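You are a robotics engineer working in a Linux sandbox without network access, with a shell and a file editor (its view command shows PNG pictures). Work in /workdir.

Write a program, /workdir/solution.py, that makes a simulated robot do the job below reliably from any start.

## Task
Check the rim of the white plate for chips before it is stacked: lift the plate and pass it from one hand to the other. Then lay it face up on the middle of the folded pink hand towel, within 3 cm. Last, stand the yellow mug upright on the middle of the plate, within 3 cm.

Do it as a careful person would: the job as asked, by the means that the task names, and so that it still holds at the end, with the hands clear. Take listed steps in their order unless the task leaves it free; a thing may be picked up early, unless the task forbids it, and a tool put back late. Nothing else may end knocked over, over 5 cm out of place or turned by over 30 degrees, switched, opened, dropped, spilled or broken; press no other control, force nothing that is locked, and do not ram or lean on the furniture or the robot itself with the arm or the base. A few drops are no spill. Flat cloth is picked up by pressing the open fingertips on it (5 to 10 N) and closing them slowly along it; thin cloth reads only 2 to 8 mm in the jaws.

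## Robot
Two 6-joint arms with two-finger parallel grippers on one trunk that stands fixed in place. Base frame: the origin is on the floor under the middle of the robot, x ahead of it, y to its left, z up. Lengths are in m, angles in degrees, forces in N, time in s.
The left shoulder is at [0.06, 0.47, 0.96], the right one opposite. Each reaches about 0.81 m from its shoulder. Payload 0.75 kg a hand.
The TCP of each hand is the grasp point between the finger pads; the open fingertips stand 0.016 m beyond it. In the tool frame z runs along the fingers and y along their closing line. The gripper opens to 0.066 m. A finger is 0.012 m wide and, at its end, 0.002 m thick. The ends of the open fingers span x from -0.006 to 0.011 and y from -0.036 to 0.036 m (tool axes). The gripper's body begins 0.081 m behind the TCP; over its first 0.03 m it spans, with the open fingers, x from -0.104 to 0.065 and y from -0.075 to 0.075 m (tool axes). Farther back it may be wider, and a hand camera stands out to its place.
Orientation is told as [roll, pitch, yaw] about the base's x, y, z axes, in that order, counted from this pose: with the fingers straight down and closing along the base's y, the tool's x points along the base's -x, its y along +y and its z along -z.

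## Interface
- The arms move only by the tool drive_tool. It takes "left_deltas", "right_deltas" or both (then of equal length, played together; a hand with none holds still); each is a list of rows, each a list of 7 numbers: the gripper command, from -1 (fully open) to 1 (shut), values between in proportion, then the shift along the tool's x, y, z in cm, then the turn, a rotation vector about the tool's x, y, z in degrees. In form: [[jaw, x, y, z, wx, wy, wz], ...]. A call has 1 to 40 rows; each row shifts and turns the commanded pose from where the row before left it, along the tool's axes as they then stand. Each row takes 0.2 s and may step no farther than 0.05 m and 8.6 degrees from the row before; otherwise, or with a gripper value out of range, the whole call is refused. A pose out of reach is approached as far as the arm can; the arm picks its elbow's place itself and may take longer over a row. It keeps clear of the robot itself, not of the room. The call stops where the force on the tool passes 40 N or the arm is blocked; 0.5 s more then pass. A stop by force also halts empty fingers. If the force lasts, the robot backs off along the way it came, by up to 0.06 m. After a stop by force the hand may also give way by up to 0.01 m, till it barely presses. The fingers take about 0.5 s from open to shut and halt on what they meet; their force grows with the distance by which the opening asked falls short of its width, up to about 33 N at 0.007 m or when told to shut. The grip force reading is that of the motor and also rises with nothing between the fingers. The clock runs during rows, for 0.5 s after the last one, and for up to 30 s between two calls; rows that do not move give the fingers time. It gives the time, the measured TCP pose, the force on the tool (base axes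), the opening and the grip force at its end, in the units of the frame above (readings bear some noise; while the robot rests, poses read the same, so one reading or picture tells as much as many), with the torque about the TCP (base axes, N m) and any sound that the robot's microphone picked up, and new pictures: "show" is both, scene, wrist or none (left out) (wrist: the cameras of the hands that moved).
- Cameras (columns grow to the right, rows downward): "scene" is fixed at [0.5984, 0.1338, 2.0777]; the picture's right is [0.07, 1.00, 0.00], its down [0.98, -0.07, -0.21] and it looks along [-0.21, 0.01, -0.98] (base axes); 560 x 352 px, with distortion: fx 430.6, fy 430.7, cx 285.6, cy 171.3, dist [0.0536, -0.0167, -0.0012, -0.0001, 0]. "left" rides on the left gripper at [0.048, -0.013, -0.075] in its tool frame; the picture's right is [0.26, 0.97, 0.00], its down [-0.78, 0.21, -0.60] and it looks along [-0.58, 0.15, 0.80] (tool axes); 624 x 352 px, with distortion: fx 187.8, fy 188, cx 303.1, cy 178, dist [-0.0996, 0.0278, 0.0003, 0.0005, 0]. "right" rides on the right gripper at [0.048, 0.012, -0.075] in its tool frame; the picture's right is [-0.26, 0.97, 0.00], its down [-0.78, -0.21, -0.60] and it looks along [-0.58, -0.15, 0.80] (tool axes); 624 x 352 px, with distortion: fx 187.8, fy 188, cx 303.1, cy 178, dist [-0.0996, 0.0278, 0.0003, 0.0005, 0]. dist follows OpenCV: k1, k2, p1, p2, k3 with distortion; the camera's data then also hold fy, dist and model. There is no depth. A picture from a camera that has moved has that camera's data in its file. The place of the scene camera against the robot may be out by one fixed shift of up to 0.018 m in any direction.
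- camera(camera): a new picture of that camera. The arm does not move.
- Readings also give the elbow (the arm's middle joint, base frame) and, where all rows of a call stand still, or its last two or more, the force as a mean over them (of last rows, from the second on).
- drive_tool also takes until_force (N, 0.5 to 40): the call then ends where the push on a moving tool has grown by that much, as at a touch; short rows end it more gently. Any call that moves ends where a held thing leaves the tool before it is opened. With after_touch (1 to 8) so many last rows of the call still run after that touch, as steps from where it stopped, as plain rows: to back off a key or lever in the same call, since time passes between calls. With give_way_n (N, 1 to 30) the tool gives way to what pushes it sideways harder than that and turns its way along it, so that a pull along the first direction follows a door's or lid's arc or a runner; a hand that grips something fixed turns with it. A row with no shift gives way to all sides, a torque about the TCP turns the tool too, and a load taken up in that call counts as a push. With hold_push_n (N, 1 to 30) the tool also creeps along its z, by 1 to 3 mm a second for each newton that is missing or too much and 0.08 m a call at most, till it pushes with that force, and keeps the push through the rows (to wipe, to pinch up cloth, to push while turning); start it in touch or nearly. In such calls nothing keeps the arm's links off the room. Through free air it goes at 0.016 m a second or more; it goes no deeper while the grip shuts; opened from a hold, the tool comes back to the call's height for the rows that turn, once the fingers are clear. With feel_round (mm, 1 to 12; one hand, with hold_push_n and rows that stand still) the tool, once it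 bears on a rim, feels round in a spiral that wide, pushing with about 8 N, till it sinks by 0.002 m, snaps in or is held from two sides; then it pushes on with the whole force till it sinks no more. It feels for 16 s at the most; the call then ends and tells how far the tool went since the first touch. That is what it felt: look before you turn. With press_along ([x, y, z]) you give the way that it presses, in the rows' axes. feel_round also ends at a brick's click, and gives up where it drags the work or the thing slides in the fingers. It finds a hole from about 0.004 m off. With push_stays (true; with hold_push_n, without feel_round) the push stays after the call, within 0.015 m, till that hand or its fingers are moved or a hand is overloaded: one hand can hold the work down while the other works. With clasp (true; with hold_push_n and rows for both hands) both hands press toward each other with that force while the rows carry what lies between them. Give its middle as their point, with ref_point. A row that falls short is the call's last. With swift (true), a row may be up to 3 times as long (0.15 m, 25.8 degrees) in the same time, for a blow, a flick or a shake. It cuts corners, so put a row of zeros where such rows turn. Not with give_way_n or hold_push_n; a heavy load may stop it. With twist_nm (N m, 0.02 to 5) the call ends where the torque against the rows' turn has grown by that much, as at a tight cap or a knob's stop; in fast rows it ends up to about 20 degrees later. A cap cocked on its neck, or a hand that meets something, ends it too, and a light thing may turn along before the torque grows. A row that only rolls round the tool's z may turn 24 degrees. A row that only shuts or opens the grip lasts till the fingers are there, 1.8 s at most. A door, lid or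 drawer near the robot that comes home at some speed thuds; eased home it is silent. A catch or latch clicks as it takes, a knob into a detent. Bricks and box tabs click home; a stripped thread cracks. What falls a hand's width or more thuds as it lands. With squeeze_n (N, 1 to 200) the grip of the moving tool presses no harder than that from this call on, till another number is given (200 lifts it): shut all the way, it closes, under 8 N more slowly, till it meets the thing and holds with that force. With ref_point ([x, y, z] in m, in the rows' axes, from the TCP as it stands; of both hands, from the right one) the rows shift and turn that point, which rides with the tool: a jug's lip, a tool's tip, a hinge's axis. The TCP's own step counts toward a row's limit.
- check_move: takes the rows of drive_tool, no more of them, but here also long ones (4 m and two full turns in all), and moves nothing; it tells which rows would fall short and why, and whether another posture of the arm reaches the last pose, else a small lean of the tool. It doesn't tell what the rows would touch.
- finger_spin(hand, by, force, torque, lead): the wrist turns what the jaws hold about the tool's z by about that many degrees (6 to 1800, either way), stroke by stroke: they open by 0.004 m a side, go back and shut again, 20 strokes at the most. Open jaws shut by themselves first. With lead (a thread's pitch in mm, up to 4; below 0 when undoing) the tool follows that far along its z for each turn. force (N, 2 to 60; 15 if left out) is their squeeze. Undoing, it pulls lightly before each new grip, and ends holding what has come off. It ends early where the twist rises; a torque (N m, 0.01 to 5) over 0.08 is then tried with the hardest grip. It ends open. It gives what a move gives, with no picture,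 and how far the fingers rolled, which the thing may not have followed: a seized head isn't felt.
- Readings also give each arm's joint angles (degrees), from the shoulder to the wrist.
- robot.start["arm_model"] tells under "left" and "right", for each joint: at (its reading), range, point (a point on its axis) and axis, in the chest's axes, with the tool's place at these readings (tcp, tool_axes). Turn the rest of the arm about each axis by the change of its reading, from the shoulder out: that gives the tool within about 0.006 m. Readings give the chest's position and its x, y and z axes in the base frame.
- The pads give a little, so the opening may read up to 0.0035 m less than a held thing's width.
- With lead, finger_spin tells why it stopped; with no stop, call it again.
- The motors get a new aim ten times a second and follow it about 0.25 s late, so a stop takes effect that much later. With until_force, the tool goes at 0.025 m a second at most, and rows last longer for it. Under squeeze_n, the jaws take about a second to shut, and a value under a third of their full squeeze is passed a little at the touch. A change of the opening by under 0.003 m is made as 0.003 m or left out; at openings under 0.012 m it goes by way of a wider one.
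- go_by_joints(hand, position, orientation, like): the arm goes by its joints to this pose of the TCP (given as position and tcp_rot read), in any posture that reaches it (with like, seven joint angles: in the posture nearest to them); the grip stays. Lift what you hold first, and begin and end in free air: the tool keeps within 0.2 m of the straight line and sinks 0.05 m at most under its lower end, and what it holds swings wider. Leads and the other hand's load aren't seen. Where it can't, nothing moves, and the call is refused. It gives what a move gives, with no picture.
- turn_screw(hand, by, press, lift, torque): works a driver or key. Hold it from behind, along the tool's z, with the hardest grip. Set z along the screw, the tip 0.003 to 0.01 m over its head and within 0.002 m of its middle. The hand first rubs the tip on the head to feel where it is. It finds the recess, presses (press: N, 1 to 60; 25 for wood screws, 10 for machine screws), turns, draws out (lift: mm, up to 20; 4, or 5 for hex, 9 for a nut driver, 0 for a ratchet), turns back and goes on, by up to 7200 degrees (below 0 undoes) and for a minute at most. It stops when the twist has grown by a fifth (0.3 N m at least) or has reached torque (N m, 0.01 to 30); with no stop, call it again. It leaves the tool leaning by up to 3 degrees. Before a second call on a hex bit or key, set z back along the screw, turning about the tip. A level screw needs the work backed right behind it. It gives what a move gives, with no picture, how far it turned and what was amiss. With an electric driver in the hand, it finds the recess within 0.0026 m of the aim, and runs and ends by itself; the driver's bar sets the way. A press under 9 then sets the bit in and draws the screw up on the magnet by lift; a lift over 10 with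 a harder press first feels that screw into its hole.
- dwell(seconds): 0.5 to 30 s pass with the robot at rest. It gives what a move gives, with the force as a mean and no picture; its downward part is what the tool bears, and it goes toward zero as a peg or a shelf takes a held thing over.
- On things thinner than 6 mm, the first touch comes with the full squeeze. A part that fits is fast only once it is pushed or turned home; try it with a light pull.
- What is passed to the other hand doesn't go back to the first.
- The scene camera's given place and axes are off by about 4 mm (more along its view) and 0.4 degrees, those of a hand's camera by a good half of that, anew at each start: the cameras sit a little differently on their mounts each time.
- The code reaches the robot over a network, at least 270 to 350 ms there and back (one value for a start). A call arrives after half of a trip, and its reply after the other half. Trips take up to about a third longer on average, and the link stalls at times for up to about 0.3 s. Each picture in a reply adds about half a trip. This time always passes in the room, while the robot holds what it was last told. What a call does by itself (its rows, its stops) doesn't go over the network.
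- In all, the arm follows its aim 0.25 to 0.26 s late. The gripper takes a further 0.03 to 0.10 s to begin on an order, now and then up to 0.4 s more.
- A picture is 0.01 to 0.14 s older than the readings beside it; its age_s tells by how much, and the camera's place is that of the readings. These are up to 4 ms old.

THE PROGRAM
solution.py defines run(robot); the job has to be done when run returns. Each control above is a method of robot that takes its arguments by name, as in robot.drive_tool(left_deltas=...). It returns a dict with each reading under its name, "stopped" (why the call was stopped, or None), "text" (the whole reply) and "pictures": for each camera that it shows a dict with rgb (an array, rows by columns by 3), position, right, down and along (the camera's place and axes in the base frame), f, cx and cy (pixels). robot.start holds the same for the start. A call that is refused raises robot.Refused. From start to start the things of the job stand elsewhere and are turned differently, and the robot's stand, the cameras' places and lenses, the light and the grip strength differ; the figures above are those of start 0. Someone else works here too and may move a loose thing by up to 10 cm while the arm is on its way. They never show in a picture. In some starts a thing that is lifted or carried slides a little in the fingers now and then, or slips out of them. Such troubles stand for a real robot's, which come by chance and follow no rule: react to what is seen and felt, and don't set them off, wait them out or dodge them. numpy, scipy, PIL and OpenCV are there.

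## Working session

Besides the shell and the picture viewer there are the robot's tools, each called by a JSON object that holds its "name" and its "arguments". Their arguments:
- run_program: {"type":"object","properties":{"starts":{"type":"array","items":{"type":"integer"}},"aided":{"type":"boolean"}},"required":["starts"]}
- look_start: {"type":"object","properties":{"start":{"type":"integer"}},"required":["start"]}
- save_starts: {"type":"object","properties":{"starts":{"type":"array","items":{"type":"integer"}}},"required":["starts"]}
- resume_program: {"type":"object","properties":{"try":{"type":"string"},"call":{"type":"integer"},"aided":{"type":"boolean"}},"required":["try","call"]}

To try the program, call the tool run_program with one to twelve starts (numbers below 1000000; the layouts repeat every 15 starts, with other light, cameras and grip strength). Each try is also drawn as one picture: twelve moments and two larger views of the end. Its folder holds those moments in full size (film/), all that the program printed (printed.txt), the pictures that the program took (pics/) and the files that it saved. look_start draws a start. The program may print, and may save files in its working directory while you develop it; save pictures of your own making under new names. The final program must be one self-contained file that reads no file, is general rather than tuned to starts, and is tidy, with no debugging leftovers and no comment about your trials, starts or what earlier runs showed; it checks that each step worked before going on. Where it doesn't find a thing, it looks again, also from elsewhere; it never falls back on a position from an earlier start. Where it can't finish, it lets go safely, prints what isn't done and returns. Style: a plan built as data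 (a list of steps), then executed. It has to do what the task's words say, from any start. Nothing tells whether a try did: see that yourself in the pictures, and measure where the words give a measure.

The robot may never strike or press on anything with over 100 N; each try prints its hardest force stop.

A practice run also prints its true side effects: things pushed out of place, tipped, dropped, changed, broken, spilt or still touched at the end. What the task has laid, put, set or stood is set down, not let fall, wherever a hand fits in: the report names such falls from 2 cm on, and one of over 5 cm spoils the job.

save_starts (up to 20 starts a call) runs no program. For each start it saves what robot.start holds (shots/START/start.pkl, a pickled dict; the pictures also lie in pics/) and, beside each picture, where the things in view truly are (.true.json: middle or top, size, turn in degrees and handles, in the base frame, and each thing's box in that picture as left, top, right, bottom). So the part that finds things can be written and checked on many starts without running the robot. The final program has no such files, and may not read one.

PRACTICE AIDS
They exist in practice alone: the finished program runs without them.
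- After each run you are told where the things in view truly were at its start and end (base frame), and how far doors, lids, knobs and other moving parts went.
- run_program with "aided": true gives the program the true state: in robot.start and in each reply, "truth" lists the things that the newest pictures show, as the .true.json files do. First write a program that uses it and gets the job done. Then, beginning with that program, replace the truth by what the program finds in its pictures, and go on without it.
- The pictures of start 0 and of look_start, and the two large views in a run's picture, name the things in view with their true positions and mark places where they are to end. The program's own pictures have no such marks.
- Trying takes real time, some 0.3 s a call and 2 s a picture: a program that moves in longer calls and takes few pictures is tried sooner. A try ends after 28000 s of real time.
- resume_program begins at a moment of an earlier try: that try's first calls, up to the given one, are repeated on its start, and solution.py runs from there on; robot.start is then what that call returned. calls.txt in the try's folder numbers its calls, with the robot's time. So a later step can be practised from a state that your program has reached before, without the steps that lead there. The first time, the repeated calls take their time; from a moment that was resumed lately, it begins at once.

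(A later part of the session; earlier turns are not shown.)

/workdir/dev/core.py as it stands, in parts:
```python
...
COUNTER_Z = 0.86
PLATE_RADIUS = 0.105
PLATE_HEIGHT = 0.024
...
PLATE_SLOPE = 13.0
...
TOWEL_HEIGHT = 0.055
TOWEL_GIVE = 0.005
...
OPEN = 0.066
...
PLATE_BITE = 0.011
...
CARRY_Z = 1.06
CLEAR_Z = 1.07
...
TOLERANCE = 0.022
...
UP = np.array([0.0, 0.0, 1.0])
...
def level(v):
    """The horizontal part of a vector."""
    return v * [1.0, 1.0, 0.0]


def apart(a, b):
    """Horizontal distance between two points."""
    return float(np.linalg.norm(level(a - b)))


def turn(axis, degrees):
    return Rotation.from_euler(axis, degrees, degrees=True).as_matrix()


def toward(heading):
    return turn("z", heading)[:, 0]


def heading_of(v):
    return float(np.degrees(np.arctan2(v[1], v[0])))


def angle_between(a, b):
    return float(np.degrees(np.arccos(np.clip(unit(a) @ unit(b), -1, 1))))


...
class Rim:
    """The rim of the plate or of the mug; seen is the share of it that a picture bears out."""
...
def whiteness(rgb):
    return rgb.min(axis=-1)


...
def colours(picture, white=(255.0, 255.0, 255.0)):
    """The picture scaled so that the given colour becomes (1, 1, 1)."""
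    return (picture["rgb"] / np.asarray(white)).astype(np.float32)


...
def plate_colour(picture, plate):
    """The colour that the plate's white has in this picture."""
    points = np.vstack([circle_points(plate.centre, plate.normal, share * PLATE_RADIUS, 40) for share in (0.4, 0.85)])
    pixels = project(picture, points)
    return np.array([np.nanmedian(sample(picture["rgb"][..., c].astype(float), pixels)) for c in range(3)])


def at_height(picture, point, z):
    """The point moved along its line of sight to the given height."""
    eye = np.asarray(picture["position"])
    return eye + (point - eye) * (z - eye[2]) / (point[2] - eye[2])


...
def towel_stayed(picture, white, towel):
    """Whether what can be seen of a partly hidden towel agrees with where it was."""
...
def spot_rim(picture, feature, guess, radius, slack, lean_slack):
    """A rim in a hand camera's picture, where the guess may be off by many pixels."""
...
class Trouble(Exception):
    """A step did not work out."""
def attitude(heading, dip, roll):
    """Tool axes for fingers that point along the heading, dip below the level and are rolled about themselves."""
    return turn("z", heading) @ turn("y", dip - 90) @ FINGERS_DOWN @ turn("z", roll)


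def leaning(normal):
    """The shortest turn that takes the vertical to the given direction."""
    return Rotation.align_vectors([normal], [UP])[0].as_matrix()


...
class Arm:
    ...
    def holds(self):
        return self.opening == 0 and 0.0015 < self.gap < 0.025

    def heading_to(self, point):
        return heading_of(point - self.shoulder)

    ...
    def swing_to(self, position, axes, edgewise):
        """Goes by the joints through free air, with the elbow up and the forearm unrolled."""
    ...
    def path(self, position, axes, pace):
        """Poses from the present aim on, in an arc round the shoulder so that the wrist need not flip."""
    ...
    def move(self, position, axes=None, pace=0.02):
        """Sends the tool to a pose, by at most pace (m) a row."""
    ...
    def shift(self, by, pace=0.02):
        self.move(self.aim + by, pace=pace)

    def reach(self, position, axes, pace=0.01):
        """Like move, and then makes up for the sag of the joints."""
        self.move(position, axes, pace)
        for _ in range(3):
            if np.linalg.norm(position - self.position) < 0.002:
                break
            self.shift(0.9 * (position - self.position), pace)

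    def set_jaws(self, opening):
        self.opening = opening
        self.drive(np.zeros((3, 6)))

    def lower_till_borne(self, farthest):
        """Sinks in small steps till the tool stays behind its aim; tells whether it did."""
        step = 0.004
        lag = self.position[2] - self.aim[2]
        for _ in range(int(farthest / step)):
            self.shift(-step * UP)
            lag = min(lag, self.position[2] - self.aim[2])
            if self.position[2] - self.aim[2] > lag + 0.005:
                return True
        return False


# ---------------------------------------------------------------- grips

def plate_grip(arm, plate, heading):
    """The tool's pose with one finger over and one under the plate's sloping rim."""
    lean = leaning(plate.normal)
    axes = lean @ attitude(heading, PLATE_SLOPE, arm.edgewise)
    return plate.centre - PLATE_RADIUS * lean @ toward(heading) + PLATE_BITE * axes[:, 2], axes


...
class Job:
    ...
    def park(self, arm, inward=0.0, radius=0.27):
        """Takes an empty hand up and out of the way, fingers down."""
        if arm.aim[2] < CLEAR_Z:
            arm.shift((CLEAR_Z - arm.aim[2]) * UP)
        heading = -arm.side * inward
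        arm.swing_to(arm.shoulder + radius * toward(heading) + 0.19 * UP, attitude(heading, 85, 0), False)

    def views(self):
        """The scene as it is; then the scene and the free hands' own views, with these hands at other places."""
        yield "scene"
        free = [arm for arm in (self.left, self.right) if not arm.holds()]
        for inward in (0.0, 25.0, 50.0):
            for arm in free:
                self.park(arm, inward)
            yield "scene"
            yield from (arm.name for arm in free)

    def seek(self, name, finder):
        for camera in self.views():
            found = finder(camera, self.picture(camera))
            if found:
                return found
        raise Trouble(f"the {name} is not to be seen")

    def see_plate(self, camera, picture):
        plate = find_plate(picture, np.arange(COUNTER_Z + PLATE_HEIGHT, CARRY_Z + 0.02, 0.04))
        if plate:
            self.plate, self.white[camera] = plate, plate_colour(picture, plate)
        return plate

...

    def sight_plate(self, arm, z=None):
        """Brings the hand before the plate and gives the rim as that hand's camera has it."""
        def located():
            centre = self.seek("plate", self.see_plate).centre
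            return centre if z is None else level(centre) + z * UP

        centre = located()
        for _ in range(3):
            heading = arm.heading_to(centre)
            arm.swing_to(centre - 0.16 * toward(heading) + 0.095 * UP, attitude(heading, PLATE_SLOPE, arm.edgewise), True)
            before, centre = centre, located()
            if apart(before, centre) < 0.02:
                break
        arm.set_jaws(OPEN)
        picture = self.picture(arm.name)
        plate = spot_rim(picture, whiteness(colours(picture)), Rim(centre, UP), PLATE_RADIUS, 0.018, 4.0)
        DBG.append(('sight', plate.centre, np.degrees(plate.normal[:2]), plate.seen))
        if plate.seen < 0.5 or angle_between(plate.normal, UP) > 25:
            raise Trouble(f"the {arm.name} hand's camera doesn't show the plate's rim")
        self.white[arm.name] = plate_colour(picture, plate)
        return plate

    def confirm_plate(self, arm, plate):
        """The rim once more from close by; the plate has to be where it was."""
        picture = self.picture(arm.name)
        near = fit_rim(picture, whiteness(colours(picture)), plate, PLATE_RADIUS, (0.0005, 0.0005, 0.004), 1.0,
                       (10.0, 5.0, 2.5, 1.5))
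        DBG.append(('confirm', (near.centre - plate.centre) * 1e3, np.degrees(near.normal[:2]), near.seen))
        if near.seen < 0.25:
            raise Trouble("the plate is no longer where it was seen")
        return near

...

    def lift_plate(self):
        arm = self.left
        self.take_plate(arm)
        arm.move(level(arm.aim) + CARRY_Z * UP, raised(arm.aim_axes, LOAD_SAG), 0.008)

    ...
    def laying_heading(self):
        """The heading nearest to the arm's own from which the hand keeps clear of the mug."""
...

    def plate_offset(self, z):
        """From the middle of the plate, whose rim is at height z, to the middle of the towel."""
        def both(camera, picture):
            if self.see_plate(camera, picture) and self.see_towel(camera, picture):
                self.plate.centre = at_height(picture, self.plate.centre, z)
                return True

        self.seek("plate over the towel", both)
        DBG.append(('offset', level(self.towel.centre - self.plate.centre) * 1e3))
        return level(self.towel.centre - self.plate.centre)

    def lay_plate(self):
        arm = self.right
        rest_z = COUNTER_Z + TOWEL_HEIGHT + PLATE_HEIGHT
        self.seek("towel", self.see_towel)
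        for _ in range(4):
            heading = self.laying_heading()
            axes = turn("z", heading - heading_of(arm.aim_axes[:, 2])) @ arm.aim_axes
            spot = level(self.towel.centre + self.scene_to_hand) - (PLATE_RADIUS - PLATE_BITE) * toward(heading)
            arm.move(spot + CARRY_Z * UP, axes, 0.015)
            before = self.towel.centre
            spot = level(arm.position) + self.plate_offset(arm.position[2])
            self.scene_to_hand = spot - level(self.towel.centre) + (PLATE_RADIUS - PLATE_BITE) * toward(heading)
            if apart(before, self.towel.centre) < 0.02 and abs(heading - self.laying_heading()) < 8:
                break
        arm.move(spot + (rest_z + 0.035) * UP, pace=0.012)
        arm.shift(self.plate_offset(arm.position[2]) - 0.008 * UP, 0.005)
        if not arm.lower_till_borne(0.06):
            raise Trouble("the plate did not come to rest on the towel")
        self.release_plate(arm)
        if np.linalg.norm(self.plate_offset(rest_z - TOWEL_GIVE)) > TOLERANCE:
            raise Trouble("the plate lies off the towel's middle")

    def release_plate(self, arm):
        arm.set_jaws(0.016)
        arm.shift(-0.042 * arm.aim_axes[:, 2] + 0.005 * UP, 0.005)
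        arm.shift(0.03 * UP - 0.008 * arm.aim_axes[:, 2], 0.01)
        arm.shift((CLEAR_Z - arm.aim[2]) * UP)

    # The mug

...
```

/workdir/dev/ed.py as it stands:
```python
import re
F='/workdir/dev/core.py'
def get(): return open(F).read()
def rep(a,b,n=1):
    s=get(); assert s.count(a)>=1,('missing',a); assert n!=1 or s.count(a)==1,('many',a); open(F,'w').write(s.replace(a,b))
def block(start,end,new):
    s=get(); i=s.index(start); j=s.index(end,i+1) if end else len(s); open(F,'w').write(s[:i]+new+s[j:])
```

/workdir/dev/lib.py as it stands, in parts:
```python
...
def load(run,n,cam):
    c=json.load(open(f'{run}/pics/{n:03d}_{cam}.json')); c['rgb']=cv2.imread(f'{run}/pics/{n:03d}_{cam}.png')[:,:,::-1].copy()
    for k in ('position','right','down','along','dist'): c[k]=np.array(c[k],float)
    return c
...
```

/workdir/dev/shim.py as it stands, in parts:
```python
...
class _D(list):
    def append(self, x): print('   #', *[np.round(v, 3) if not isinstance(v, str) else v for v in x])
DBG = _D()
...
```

```bash
cd /workdir; cat runs/006_start1/printed.txt | cut -c1-220; ls runs/006_start1 runs/006_start1/film
```

```text
STEP survey
1 cam scene P[0.56,0.27,0.967]y-90.0t0 F[0.48,0.055,0.888]y168.0t0 M[0.479,-0.273,0.908]y-90.0t0
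   # plate 0.996 1.0
2 cam scene P[0.56,0.27,0.967]y-90.0t0 F[0.48,0.055,0.888]y168.0t0 M[0.479,-0.273,0.908]y-90.0t0
   # towel 0.797
3 cam scene P[0.56,0.27,0.967]y-90.0t0 F[0.48,0.055,0.888]y168.0t0 M[0.479,-0.273,0.908]y-90.0t0
   # mug 0.918 0.6
STEP lift_plate
4 cam scene P[0.56,0.27,0.967]y-90.0t0 F[0.48,0.055,0.888]y168.0t0 M[0.479,-0.273,0.908]y-90.0t0
   # plate 0.996 1.0
5 go l 6.5 [0.415,0.3193,1.0531] [-75.1,-0.2,67.3] [11,-6,0] 0.0659 0.1 [-23,144,2,-16,88] 
6 cam scene P[0.56,0.27,0.967]y-90.0t0 F[0.48,0.055,0.888]y168.0t0 M[0.479,-0.273,0.908]y-90.0t0
   # plate 0.987 0.975
7 dr l 8.7 [0.4149,0.3196,1.0534] [-75.3,0.1,67.0] [10,-5,-1] 0.0659 0.0 [-24,144,0,-16,90] 
8 cam left P[0.56,0.27,0.967]y-90.0t0 F[0.48,0.055,0.888]y168.0t0 M[0.479,-0.273,0.908]y-90.0t0
   # sight [0.559 0.262 0.983] [-3.185 -1.943] 0.933
9 dr l 11.2 [0.4223,0.3199,0.9871] [-78.6,-2.7,67.5] [1,2,8] 0.0659 0.0 [-8,151,1,-42,86] 
10 cam left P[0.56,0.27,0.967]y-90.0t0 F[0.48,0.055,0.888]y168.0t0 M[0.479,-0.273,0.908]y-90.0t0
   # confirm [ 0.138 -0.66  -0.803] [-3.121 -1.858] 0.5
11 dr l 14.0 [0.4694,0.3004,0.9711] [-78.4,-2.8,67.5] [-9,6,4] 0.0659 0.1 [3,142,1,-43,86] 
12 dr l 15.1 [0.4728,0.2979,0.9731] [-78.2,-2.8,67.5] [-7,4,-1] 0.0659 0.1 [3,141,2,-42,86] 
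13 dr l 16.2 [0.4734,0.2976,0.9724] [-77.8,-2.8,67.5] [-4,3,-6] 0.0659 0.0 [3,141,2,-42,86] 
14 dr l 17.3 [0.4729,0.2974,0.9704] [-77.1,-2.8,67.4] [0,-1,-10] 0.0659 0.0 [3,141,2,-41,86] 
15 cam left P[0.56,0.27,0.967]y-90.0t0 F[0.48,0.055,0.888]y168.0t0 M[0.479,-0.273,0.908]y-90.0t0
   # confirm [-0.228  0.31  -1.383] [-3.213 -1.969] 0.567
16 dr l 19.8 [0.4732,0.2973,0.9737] [-77.2,-2.8,67.4] [0,0,-2] 0.0059 24.2 [2,140,2,-40,86] 
17 dr l 22.8 [0.4738,0.2972,1.0323] [-77.8,-2.8,67.1] [2,-3,-16] 0.0062 23.9 [-7,137,1,-27,86] 
STEP pass_plate
18 go r 26.1 [0.3625,-0.1021,1.1486] [76.4,0.1,-39.5] [1,-1,6] 0.0659 0.0 [-13,116,18,0,72] 
19 dr l 29.8 [0.4053,0.1024,1.0461] [-79.7,-2.7,43.3] [-10,10,-4] 0.0062 23.9 [1,125,2,-26,86] 
20 cam scene P[0.472,0.043,1.041]y-115.0t3 F[0.48,0.055,0.888]y168.0t0 M[0.479,-0.273,0.908]y-90.0t0
   # plate 0.808 0.85
21 go r 32.0 [0.3676,-0.0946,1.1323] [75.6,0.0,-39.7] [-7,-8,-1] 0.0659 0.0 [-10,117,16,-2,74] 
22 cam scene P[0.472,0.043,1.042]y-115.0t3 F[0.48,0.055,0.888]y168.0t0 M[0.479,-0.273,0.908]y-90.0t0
   # plate 0.807 0.842
23 dr r 34.3 [0.3677,-0.0942,1.1332] [75.7,0.0,-39.7] [-7,-7,-1] 0.0659 0.0 [-10,117,16,-2,74] 
24 cam right P[0.473,0.042,1.042]y-115.0t3 F[0.48,0.055,0.888]y168.0t0 M[0.479,-0.273,0.908]y-90.0t0
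   # sight [0.474 0.045 1.049] [-1.127  1.912] 0.808
25 dr r 37.0 [0.3819,-0.0711,1.0584] [75.7,-1.8,-38.7] [1,0,6] 0.0659 0.1 [0,120,1,-16,87] 
26 cam right P[0.473,0.042,1.042]y-115.0t3 F[0.48,0.055,0.888]y168.0t0 M[0.479,-0.273,0.908]y-90.0t0
   # confirm [ 0.082 -0.296  0.45 ] [-0.68   2.045] 0.608
27 dr r 39.9 [0.4135,-0.0319,1.0403] [75.0,-1.8,-39.0] [-8,-11,-1] 0.0659 0.2 [10,110,3,-16,86] 
28 dr r 41.0 [0.4153,-0.0292,1.0452] [74.6,-1.8,-39.1] [-7,-10,-2] 0.0659 0.0 [10,109,4,-14,84] 
29 dr r 42.1 [0.4152,-0.029,1.0447] [74.2,-1.8,-39.1] [-6,-8,-4] 0.0659 0.1 [10,109,4,-13,84] 
30 dr r 43.1 [0.4155,-0.0284,1.0457] [74.0,-1.7,-39.1] [-5,-6,-4] 0.0659 0.0 [10,108,4,-13,84] 
31 cam right P[0.473,0.041,1.042]y-115.0t3 F[0.48,0.055,0.888]y168.0t0 M[0.479,-0.273,0.908]y-90.0t0
   # confirm [ 0.031 -0.273  0.477] [-0.603  1.999] 0.533
32 dr r 45.6 [0.4149,-0.0276,1.046] [73.8,-1.5,-38.8] [-5,-4,0] 0.0035 23.7 [10,108,4,-12,85] 
33 dr l 47.5 [0.4063,0.1004,1.0484] [-80.2,-2.7,43.4] [-3,6,0] 0.0659 0.0 [1,124,3,-26,85] 
34 dr l 49.4 [0.3616,0.147,1.058] [-80.3,-2.7,43.4] [8,-10,-4] 0.0659 0.1 [-11,137,3,-26,84] 
35 go l 52.9 [0.334,0.4693,1.1396] [-0.1,-3.1,0.0] [2,-1,-8] 0.0659 0.1 [-16,92,0,101,0] 
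36 dr r 54.5 [0.4148,-0.0274,1.0446] [73.4,-1.6,-38.8] [-3,-2,0] 0.0039 23.7 [10,108,3,-12,85] 
STEP lay_plate
37 cam scene P[0.473,0.041,1.035]y-115.0t3 F[0.48,0.055,0.888]y168.0t0 M[0.479,-0.273,0.908]y-90.0t0
   # towel 0.134
38 cam scene P[0.473,0.041,1.035]y-115.0t3 F[0.48,0.055,0.888]y168.0t0 M[0.479,-0.273,0.908]y-90.0t0
   # mug 0.932 0.683
   # handle 1.0 270
   # swing 0 0.038
39 dr r 57.1 [0.4173,-0.0351,1.0357] [72.6,-1.9,-38.9] [7,9,1] 0.0039 23.7 [10,110,0,-12,88] 
40 cam scene P[0.475,0.033,1.025]y-115.0t4 F[0.48,0.055,0.888]y168.0t0 M[0.479,-0.273,0.908]y-90.0t0
   # plate 0.912 0.883
   # towel 0.111
   # offset [ 1.885 14.469 -0.   ]
41 cam scene P[0.475,0.033,1.025]y-115.0t4 F[0.48,0.055,0.888]y168.0t0 M[0.479,-0.273,0.908]y-90.0t0
   # mug 0.927 0.7
   # handle 1.0 270
   # swing 0 0.037
42 dr r 61.4 [0.4183,-0.0234,0.9629] [74.2,-1.7,-39.2] [3,1,3] 0.0039 23.4 [20,112,3,-27,86] 
43 cam scene P[0.477,0.044,0.955]y-116.0t3 F[0.48,0.055,0.888]y168.0t0 M[0.479,-0.273,0.908]y-90.0t0
   # plate 0.917 0.85
   # towel 0.071
44 go l 63.8 [0.3338,0.4698,1.1424] [-0.1,-3.5,0.1] [5,-1,-2] 0.0659 0.0 [-16,92,0,102,0] 
45 cam scene P[0.476,0.044,0.954]y-116.0t3 F[0.48,0.055,0.888]y168.0t0 M[0.479,-0.273,0.908]y-90.0t0
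   # plate 0.918 0.858
   # towel 0.07
46 cam left P[0.476,0.044,0.953]y-116.0t3 F[0.48,0.055,0.888]y168.0t0 M[0.479,-0.273,0.908]y-90.0t0
   # plate 0.421 0.0
47 go l 67.4 [0.3096,0.3553,1.1426] [0.0,-3.5,-24.7] [11,-4,6] 0.0659 0.0 [-16,91,0,102,0] 
48 cam scene P[0.476,0.044,0.952]y-116.0t3 F[0.48,0.055,0.888]y168.0t0 M[0.479,-0.273,0.908]y-90.0t0
   # plate 0.914 0.85
   # towel 0.076
49 cam left P[0.476,0.044,0.952]y-116.0t3 F[0.48,0.055,0.888]y168.0t0 M[0.479,-0.273,0.908]y-90.0t0
   # plate 0.362 0.325
50 go l 70.9 [0.2377,0.2608,1.143] [0.0,-3.5,-49.7] [3,-3,-1] 0.0659 0.0 [-16,91,0,102,0] 
51 cam scene P[0.476,0.044,0.952]y-116.0t3 F[0.48,0.055,0.888]y168.0t0 M[0.479,-0.273,0.908]y-90.0t0
   # plate 0.893 0.842
   # towel 0.069
52 cam left P[0.476,0.044,0.951]y-116.0t3 F[0.48,0.055,0.888]y168.0t0 M[0.479,-0.273,0.908]y-90.0t0
   # plate 0.667 0.417
   # towel 0.347
   # offset [-20.116  20.969  -0.   ]
53 dr r 75.6 [0.3961,-0.0052,0.9484] [73.4,-1.7,-39.2] [-8,-13,2] 0.0039 23.9 [22,112,12,-28,80] 
54 dr r 76.7 [0.3966,-0.0042,0.946] [73.5,-1.8,-39.2] [-5,-8,2] 0.0039 24.2 [23,112,12,-29,80] 
55 dr r 77.8 [0.3967,-0.0038,0.9422] [73.6,-1.9,-39.2] [-5,-6,2] 0.0039 23.8 [23,112,11,-29,80] 
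56 dr r 78.8 [0.3972,-0.0032,0.9398] [73.8,-1.9,-39.2] [-2,-4,4] 0.0043 24.0 [24,112,11,-30,80] 
57 dr r 80.0 [0.3975,-0.0028,0.9374] [73.9,-1.8,-39.2] [-4,-6,4] 0.0039 23.8 [24,112,11,-31,80] 
58 dr r 82.1 [0.3973,-0.0026,0.9372] [74.0,-1.7,-39.2] [0,-1,0] 0.016 0.0 [24,112,11,-31,80] 
59 dr r 84.8 [0.3739,-0.0317,0.9438] [73.3,-1.9,-39.3] [8,11,-6] 0.016 0.1 [18,120,12,-32,80] 
60 dr r 86.6 [0.3692,-0.037,0.9768] [73.6,-2.0,-39.3] [8,9,-6] 0.016 0.0 [13,121,14,-28,77] 
61 dr r 88.3 [0.3682,-0.0369,1.0438] [73.0,-2.1,-39.3] [1,1,-9] 0.016 0.0 [4,116,26,-15,64] 
62 cam scene P[0.456,0.064,0.925]y-116.0t0 F[0.48,0.055,0.886]y168.0t0 M[0.479,-0.273,0.908]y-90.0t0
   # plate 0.846 0.858
   # towel 0.136
   # offset [ 22.519 -13.66   -0.   ]
TROUBLE the plate lies off the towel's middle
63 dw r 91.3 [0.3683,-0.0362,1.0453] [73.1,-1.9,-39.3] [1,3,-8] 0.016 0.1 [4,116,27,-15,64] 
64 cam scene P[0.456,0.064,0.925]y-116.0t0 F[0.48,0.055,0.886]y168.0t0 M[0.479,-0.273,0.908]y-90.0t0
65 cam left P[0.456,0.064,0.925]y-116.0t0 F[0.48,0.055,0.886]y168.0t0 M[0.479,-0.273,0.908]y-90.0t0
66 cam right P[0.456,0.064,0.925]y-116.0t0 F[0.48,0.055,0.886]y168.0t0 M[0.479,-0.273,0.908]y-90.0t0
runs/006_start1:
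calls.txt
film
film.png
log.pkl
pics
printed.txt
solution.py

runs/006_start1/film:
00_0s.png
01_2s.png
02_7s.png
03_26s.png
04_32s.png
05_49s.png
06_55s.png
07_59s.png
08_64s.png
09_77s.png
10_88s.png
11_93s.png
```

View /workdir/start0/pics/000_scene.png

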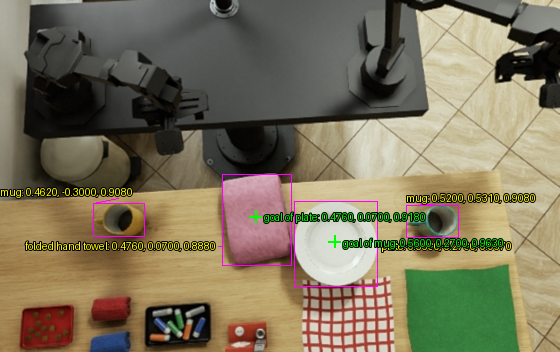

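```bash
cd /workdir; sed -n 338,372p dev/core.py; python -c "
import pickle
L=pickle.load(open('runs/006_start1/log.pkl','rb'))
r=L[15][3]; print({k:(v if k not in('pictures','truth') else '...') for k,v in r.items()})
print(L[0][3]['truth'])
"; nproc
```

```text
    cv2.fillConvexPoly(glazed, cv2.convexHull(project(picture, body).astype(np.int32)), 0)
    directions = np.array([toward(heading) for heading in range(0, 360, 5)])
    bow = [(0.05, 0.016), (0.058, 0.017), (0.066, 0.022), (0.072, 0.032), (0.072, 0.045)]
    score = np.mean([np.nan_to_num(sample(glazed, project(picture, mug.centre + out * directions - drop * mug.normal)))
                     for out, drop in bow], axis=0)
    DBG.append(('handle', score.max(), 5 * score.argmax()))
    return directions[score.argmax()] if score.max() > 0.35 else np.zeros(3)


# ---------------------------------------------------------------- the arms

class Trouble(Exception):
    """A step did not work out."""


def attitude(heading, dip, roll):
    """Tool axes for fingers that point along the heading, dip below the level and are rolled about themselves."""
    return turn("z", heading) @ turn("y", dip - 90) @ FINGERS_DOWN @ turn("z", roll)


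def leaning(normal):
    """The shortest turn that takes the vertical to the given direction."""
    return Rotation.align_vectors([normal], [UP])[0].as_matrix()


def raised(axes, degrees):
    """The same tool axes with the fingers pointing that much higher."""
    return Rotation.from_rotvec(unit(np.cross(axes[:, 2], UP)) * degrees, degrees=True).as_matrix() @ axes


class Arm:
    """One arm: its readings, the pose it was last sent to, and its moves."""

    def __init__(self, robot, name):
        self.robot, self.name = robot, name
{'stopped': None, 'text': "t: 19.8\nleft_position: [0.4732, 0.2973, 0.9737]\nleft_tcp_rot: [-77.2, -2.8, 67.4]\nleft_force: [0.2, 0.5, -1.6]\nleft_mean force: [0.47, -0.52, -4.82]\nleft_wrist_torque: [-0.07, -0.18, -0.06]\nleft_finger_gap: 0.0059\nleft_gripper_force: 24.2\nleft_joint angles: [23.2, 2.5, 0.0, 140.5, 1.8, -40.2, 86.0]\nleft_elbow: [0.1271, 0.441, 1.257]\nright_position: [0.3001, -0.4699, 1.1581]\nright_tcp_rot: [-0.2, 0.6, -0.1]\nright_force: [-1.9, 0.2, -0.2]\nright_mean force: [-0.29, -0.41, -0.6]\nright_wrist_torque: [0.04, -0.1, 0.06]\nright_finger_gap: 0.0659\nright_gripper_force: 0.0\nright_joint angles: [0.2, -19.2, 0.0, 90.7, -0.2, 109.1, 0.2]\nright_elbow: [0.018, -0.47, 1.2629]\nleft joints allow a turn about the tool's z of: [260.0, -90.0]\nchest position: [0.0001, -0.0001, 0.96]\nchest axes: [[1.0, 0.0, 0.0], [0.0, 1.0, 0.0], [0.0, 0.0, 1.0]]", 't': 19.8, 'left_position': [0.4732, 0.2973, 0.9737], 'left_tcp_rot': [-77.2, -2.8, 67.4], 'left_force': [0.2, 0.5, -1.6], 'left_mean force': [0.47, -0.52, -4.82], 'left_wrist_torque': [-0.07, -0.18, -0.06], 'left_finger_gap': 0.0059, 'left_gripper_force': 24.2, 'left_joint angles': [23.2, 2.5, 0.0, 140.5, 1.8, -40.2, 86.0], 'left_elbow': [0.1271, 0.441, 1.257], 'right_position':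 [0.3001, -0.4699, 1.1581], 'right_tcp_rot': [-0.2, 0.6, -0.1], 'right_force': [-1.9, 0.2, -0.2], 'right_mean force': [-0.29, -0.41, -0.6], 'right_wrist_torque': [0.04, -0.1, 0.06], 'right_finger_gap': 0.0659, 'right_gripper_force': 0.0, 'right_joint angles': [0.2, -19.2, 0.0, 90.7, -0.2, 109.1, 0.2], 'right_elbow': [0.018, -0.47, 1.2629], "left joints allow a turn about the tool's z of": [260.0, -90.0], 'chest position': [0.0001, -0.0001, 0.96], 'chest axes': [[1.0, 0.0, 0.0], [0.0, 1.0, 0.0], [0.0, 0.0, 1.0]], 'truth': '...', 'pictures': '...'}
[{'name': 'plate', 'centre': [0.56, 0.27, 0.967], 'size': [0.21, 0.21, 0.024], 'yaw': -90.0, 'tilt': 0, 'foot_top_z': [0.955, 0.979]}, {'name': 'folded hand towel', 'centre': [0.48, 0.055, 0.888], 'size': [0.238, 0.176, 0.055], 'yaw': 168.0, 'tilt': 0, 'foot_top_z': [0.86, 0.915]}, {'name': 'mug', 'centre': [0.479, -0.273, 0.908], 'size': [0.117, 0.078, 0.095], 'yaw': -90.0, 'tilt': 0, 'foot_top_z': [0.86, 0.955], 'handles': [[0.479, -0.324, 0.914]]}, {'name': 'mug', 'centre': [0.56, 0.251, 0.908], 'size': [0.117, 0.078, 0.095], 'yaw': -90.0, 'tilt': 0, 'foot_top_z': [0.86, 0.955], 'handles': [[0.56, 0.2, 0.914]]}, {'name': 'curtain rings drawer', 'centre': [0.07, -0.734, 1.019], 'handles': [[0.07, -0.655, 1.026]], 'moves': 'slides', 'axis': [0.0, 1.0, 0.0], 'now': 0.0, 'shut_open': [0.0, 0.117]}]
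2
```

View /workdir/runs/006_start1/film.png

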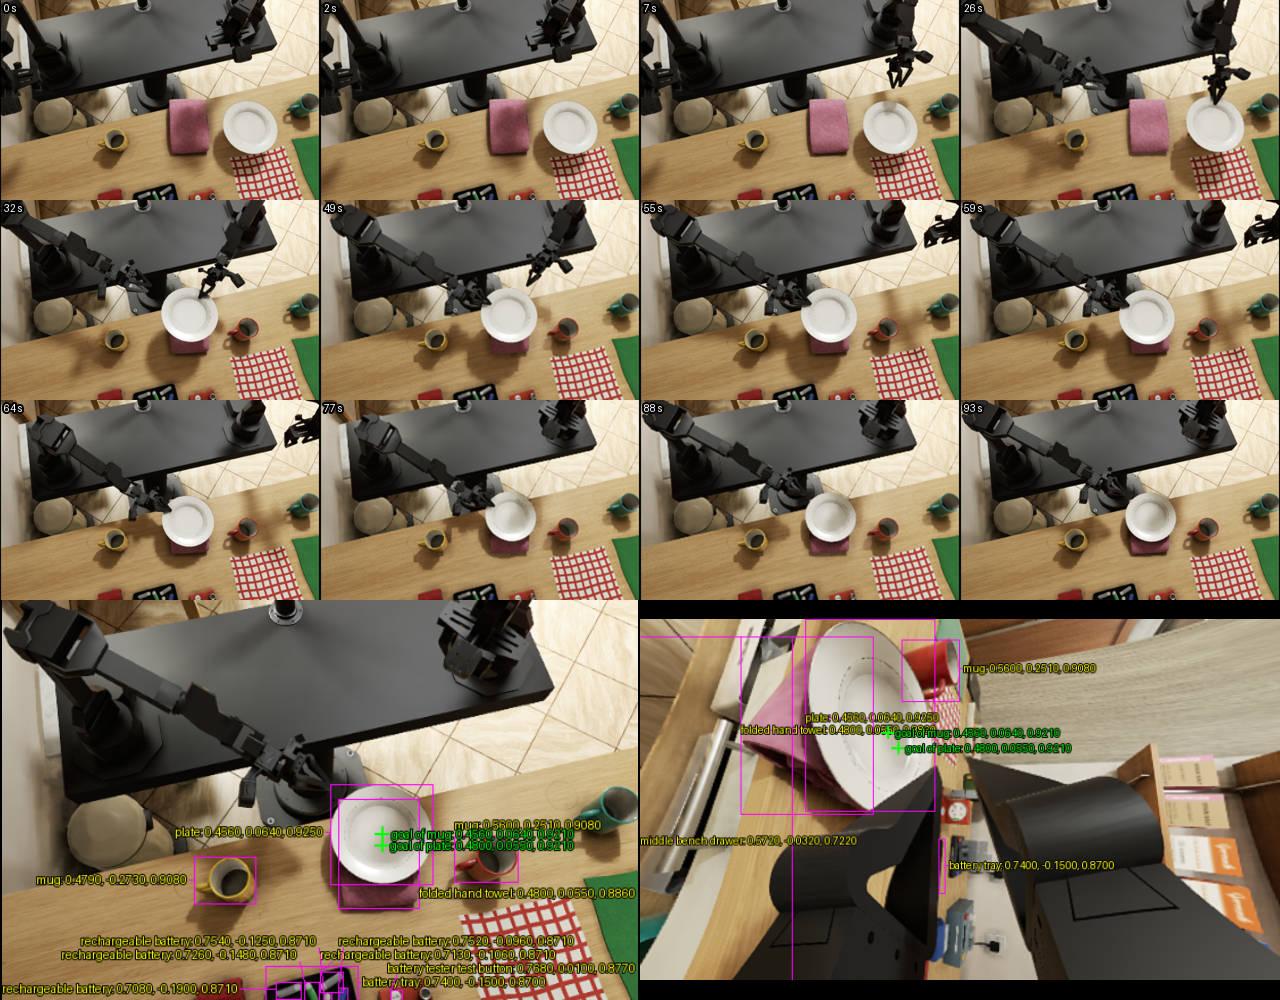

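```bash
cd /workdir/dev; cp core.py core_v1.py; cat > /tmp/e1.py <<'EOF'
import sys; sys.path.insert(0,'/workdir/dev')
from ed import *
block("    def lower_till_borne", "# ---------------------------------------------------------------- grips", '''    def lower_till_borne(self, farthest):
        """Sinks in small steps till the tool no longer follows; tells whether it came to that."""
        step, heights = 0.004, [self.position[2]]
        for _ in range(int(farthest / step)):
            self.shift(-step * UP)
            heights.append(self.position[2])
            if len(heights) > 3 and heights[-4] - heights[-1] < 1.5 * step:
                return True
        return False


''')
block("    def views(self):", "    def seek(self", '''    def views(self):
        """The scene as it is, then with the free hands at other places, and last these hands' own views."""
        yield "scene"
        free = [arm for arm in (self.left, self.right) if not arm.holds()]
        for cameras in (["scene"], [arm.name for arm in free]):
            for inward in (0.0, 25.0, 50.0):
                for arm in free:
                    self.park(arm, inward)
                yield from cameras

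''')
block("    def confirm_plate", "    def lift_plate", '''    def spot_plate(self, arm, guess, slack, lean_slack):
        """The plate's rim as the hand's own camera has it."""
        picture = self.picture(arm.name)
        plate = spot_rim(picture, whiteness(colours(picture)), guess, PLATE_RADIUS, slack, lean_slack)
        DBG.append(('spot', (plate.centre - guess.centre) * 1e3, np.degrees(plate.normal[:2]), plate.seen))
        if plate.seen < 0.35 or angle_between(plate.normal, UP) > 25:
            raise Trouble(f"the {arm.name} hand's camera doesn't show the plate's rim")
        if plate.seen > 0.7:
            self.white[arm.name] = plate_colour(picture, plate)
        return plate

    def take_plate(self, arm, z=None):
        plate = self.spot_plate(arm, self.face_plate(arm, z), 0.018, 4.0)
        position, axes = plate_grip(arm, plate)
        arm.move(position - 0.055 * axes[:, 2] + 0.004 * UP, axes)
        plate = self.spot_plate(arm, plate, 0.01, 1.5)
        for _ in range(2):
            arm.reach(*plate_grip(arm, plate))
            plate = self.spot_plate(arm, plate, 0.005, 1.0)
            if np.linalg.norm(plate_grip(arm, plate)[0] - arm.position) < 0.0035:
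                break
        DBG.append(('miss', arm.axes.T @ (plate_grip(arm, plate)[0] - arm.position) * 1e3))
        arm.set_jaws(0)
        if not arm.holds():
            raise Trouble(f"the {arm.name} hand missed the plate's rim")

''')
block("    def sight_plate", "    def spot_plate", '''    def face_plate(self, arm, z):
        """Brings the open hand before the plate, following the plate if it is moved meanwhile."""
        def located():
            centre = self.seek("plate", self.see_plate).centre
            return centre if z is None else level(centre) + z * UP

        centre = located()
        for _ in range(3):
            heading = arm.heading_to(centre)
            arm.swing_to(centre - 0.16 * toward(heading) + 0.085 * UP, attitude(heading, PLATE_SLOPE, arm.edgewise), True)
            before, centre = centre, located()
            if apart(before, centre) < 0.02:
                break
        arm.opening = OPEN
        return Rim(centre, UP)

''')
rep('''def plate_grip(arm, plate, heading):
    """The tool's pose with one finger over and one under the plate's sloping rim."""
    lean = leaning(plate.normal)
''','''def plate_grip(arm, plate):
    """The tool's pose with one finger over and one under the plate's sloping rim."""
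    heading, lean = arm.heading_to(plate.centre), leaning(plate.normal)
''')
block("    def plate_offset", "    def release_plate", '''    def plate_offset(self, z):
        """From the middle of the plate, whose rim is at height z, to that of the towel; None if the towel was moved."""
        picture = self.picture("scene")
        if not self.see_plate("scene", picture):
            raise Trouble("the plate is not to be seen over the towel")
        self.plate.centre = at_height(picture, self.plate.centre, z)
        DBG.append(('offset', level(self.towel.centre - self.plate.centre) * 1e3))
        if towel_stayed(picture, self.white["scene"], self.towel):
            return level(self.towel.centre - self.plate.centre)
        return None

    def carry_plate(self, place, heading, z):
        arm = self.right
        axes = turn("z", heading - heading_of(arm.aim_axes[:, 2])) @ arm.aim_axes
        arm.move(level(place) - (PLATE_RADIUS - PLATE_BITE) * toward(heading) + z * UP, axes, 0.015)

    def uncover_towel(self):
        """Takes the plate aside to see the whole towel."""
        arm = self.right
        arm.shift((CLEAR_Z + 0.02 - arm.aim[2]) * UP, 0.015)
        heading = max(arm.heading_to(self.towel.centre) - 50, -15)
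        self.carry_plate(arm.shoulder + 0.6 * toward(heading), heading, CLEAR_Z + 0.02)
        self.seek("towel", self.see_towel)

    def lay_plate(self):
        arm = self.right
        rest_z = COUNTER_Z + TOWEL_HEIGHT + PLATE_HEIGHT
        for _ in range(3):
            heading = self.laying_heading()
            self.carry_plate(self.towel.centre, heading, max(CARRY_Z, arm.aim[2]))
            for height in (0.055, 0.025):
                offset = self.plate_offset(arm.position[2] - 0.005)
                if offset is None:
                    break
                arm.move(level(arm.aim) + offset + 0.003 * toward(heading) + (rest_z + height) * UP, pace=0.01)
            else:
                break
            self.uncover_towel()
        if not arm.lower_till_borne(0.07):
            raise Trouble("the plate did not come to rest on the towel")
        in_hand = arm.position + (PLATE_RADIUS - PLATE_BITE) * toward(heading)
        self.release_plate(arm)
        offset = self.plate_offset(rest_z - TOWEL_GIVE)
        self.scene_to_hand = level(in_hand - self.plate.centre)
        if offset is None or np.linalg.norm(offset) > TOLERANCE:
            raise Trouble("the plate lies off the towel's middle")

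''')
EOF
python /tmp/e1.py && cat core.py shim.py > ../solution.py && python -c "import sys; sys.path.insert(0,'..'); import solution"
```

```text
(no output)
```

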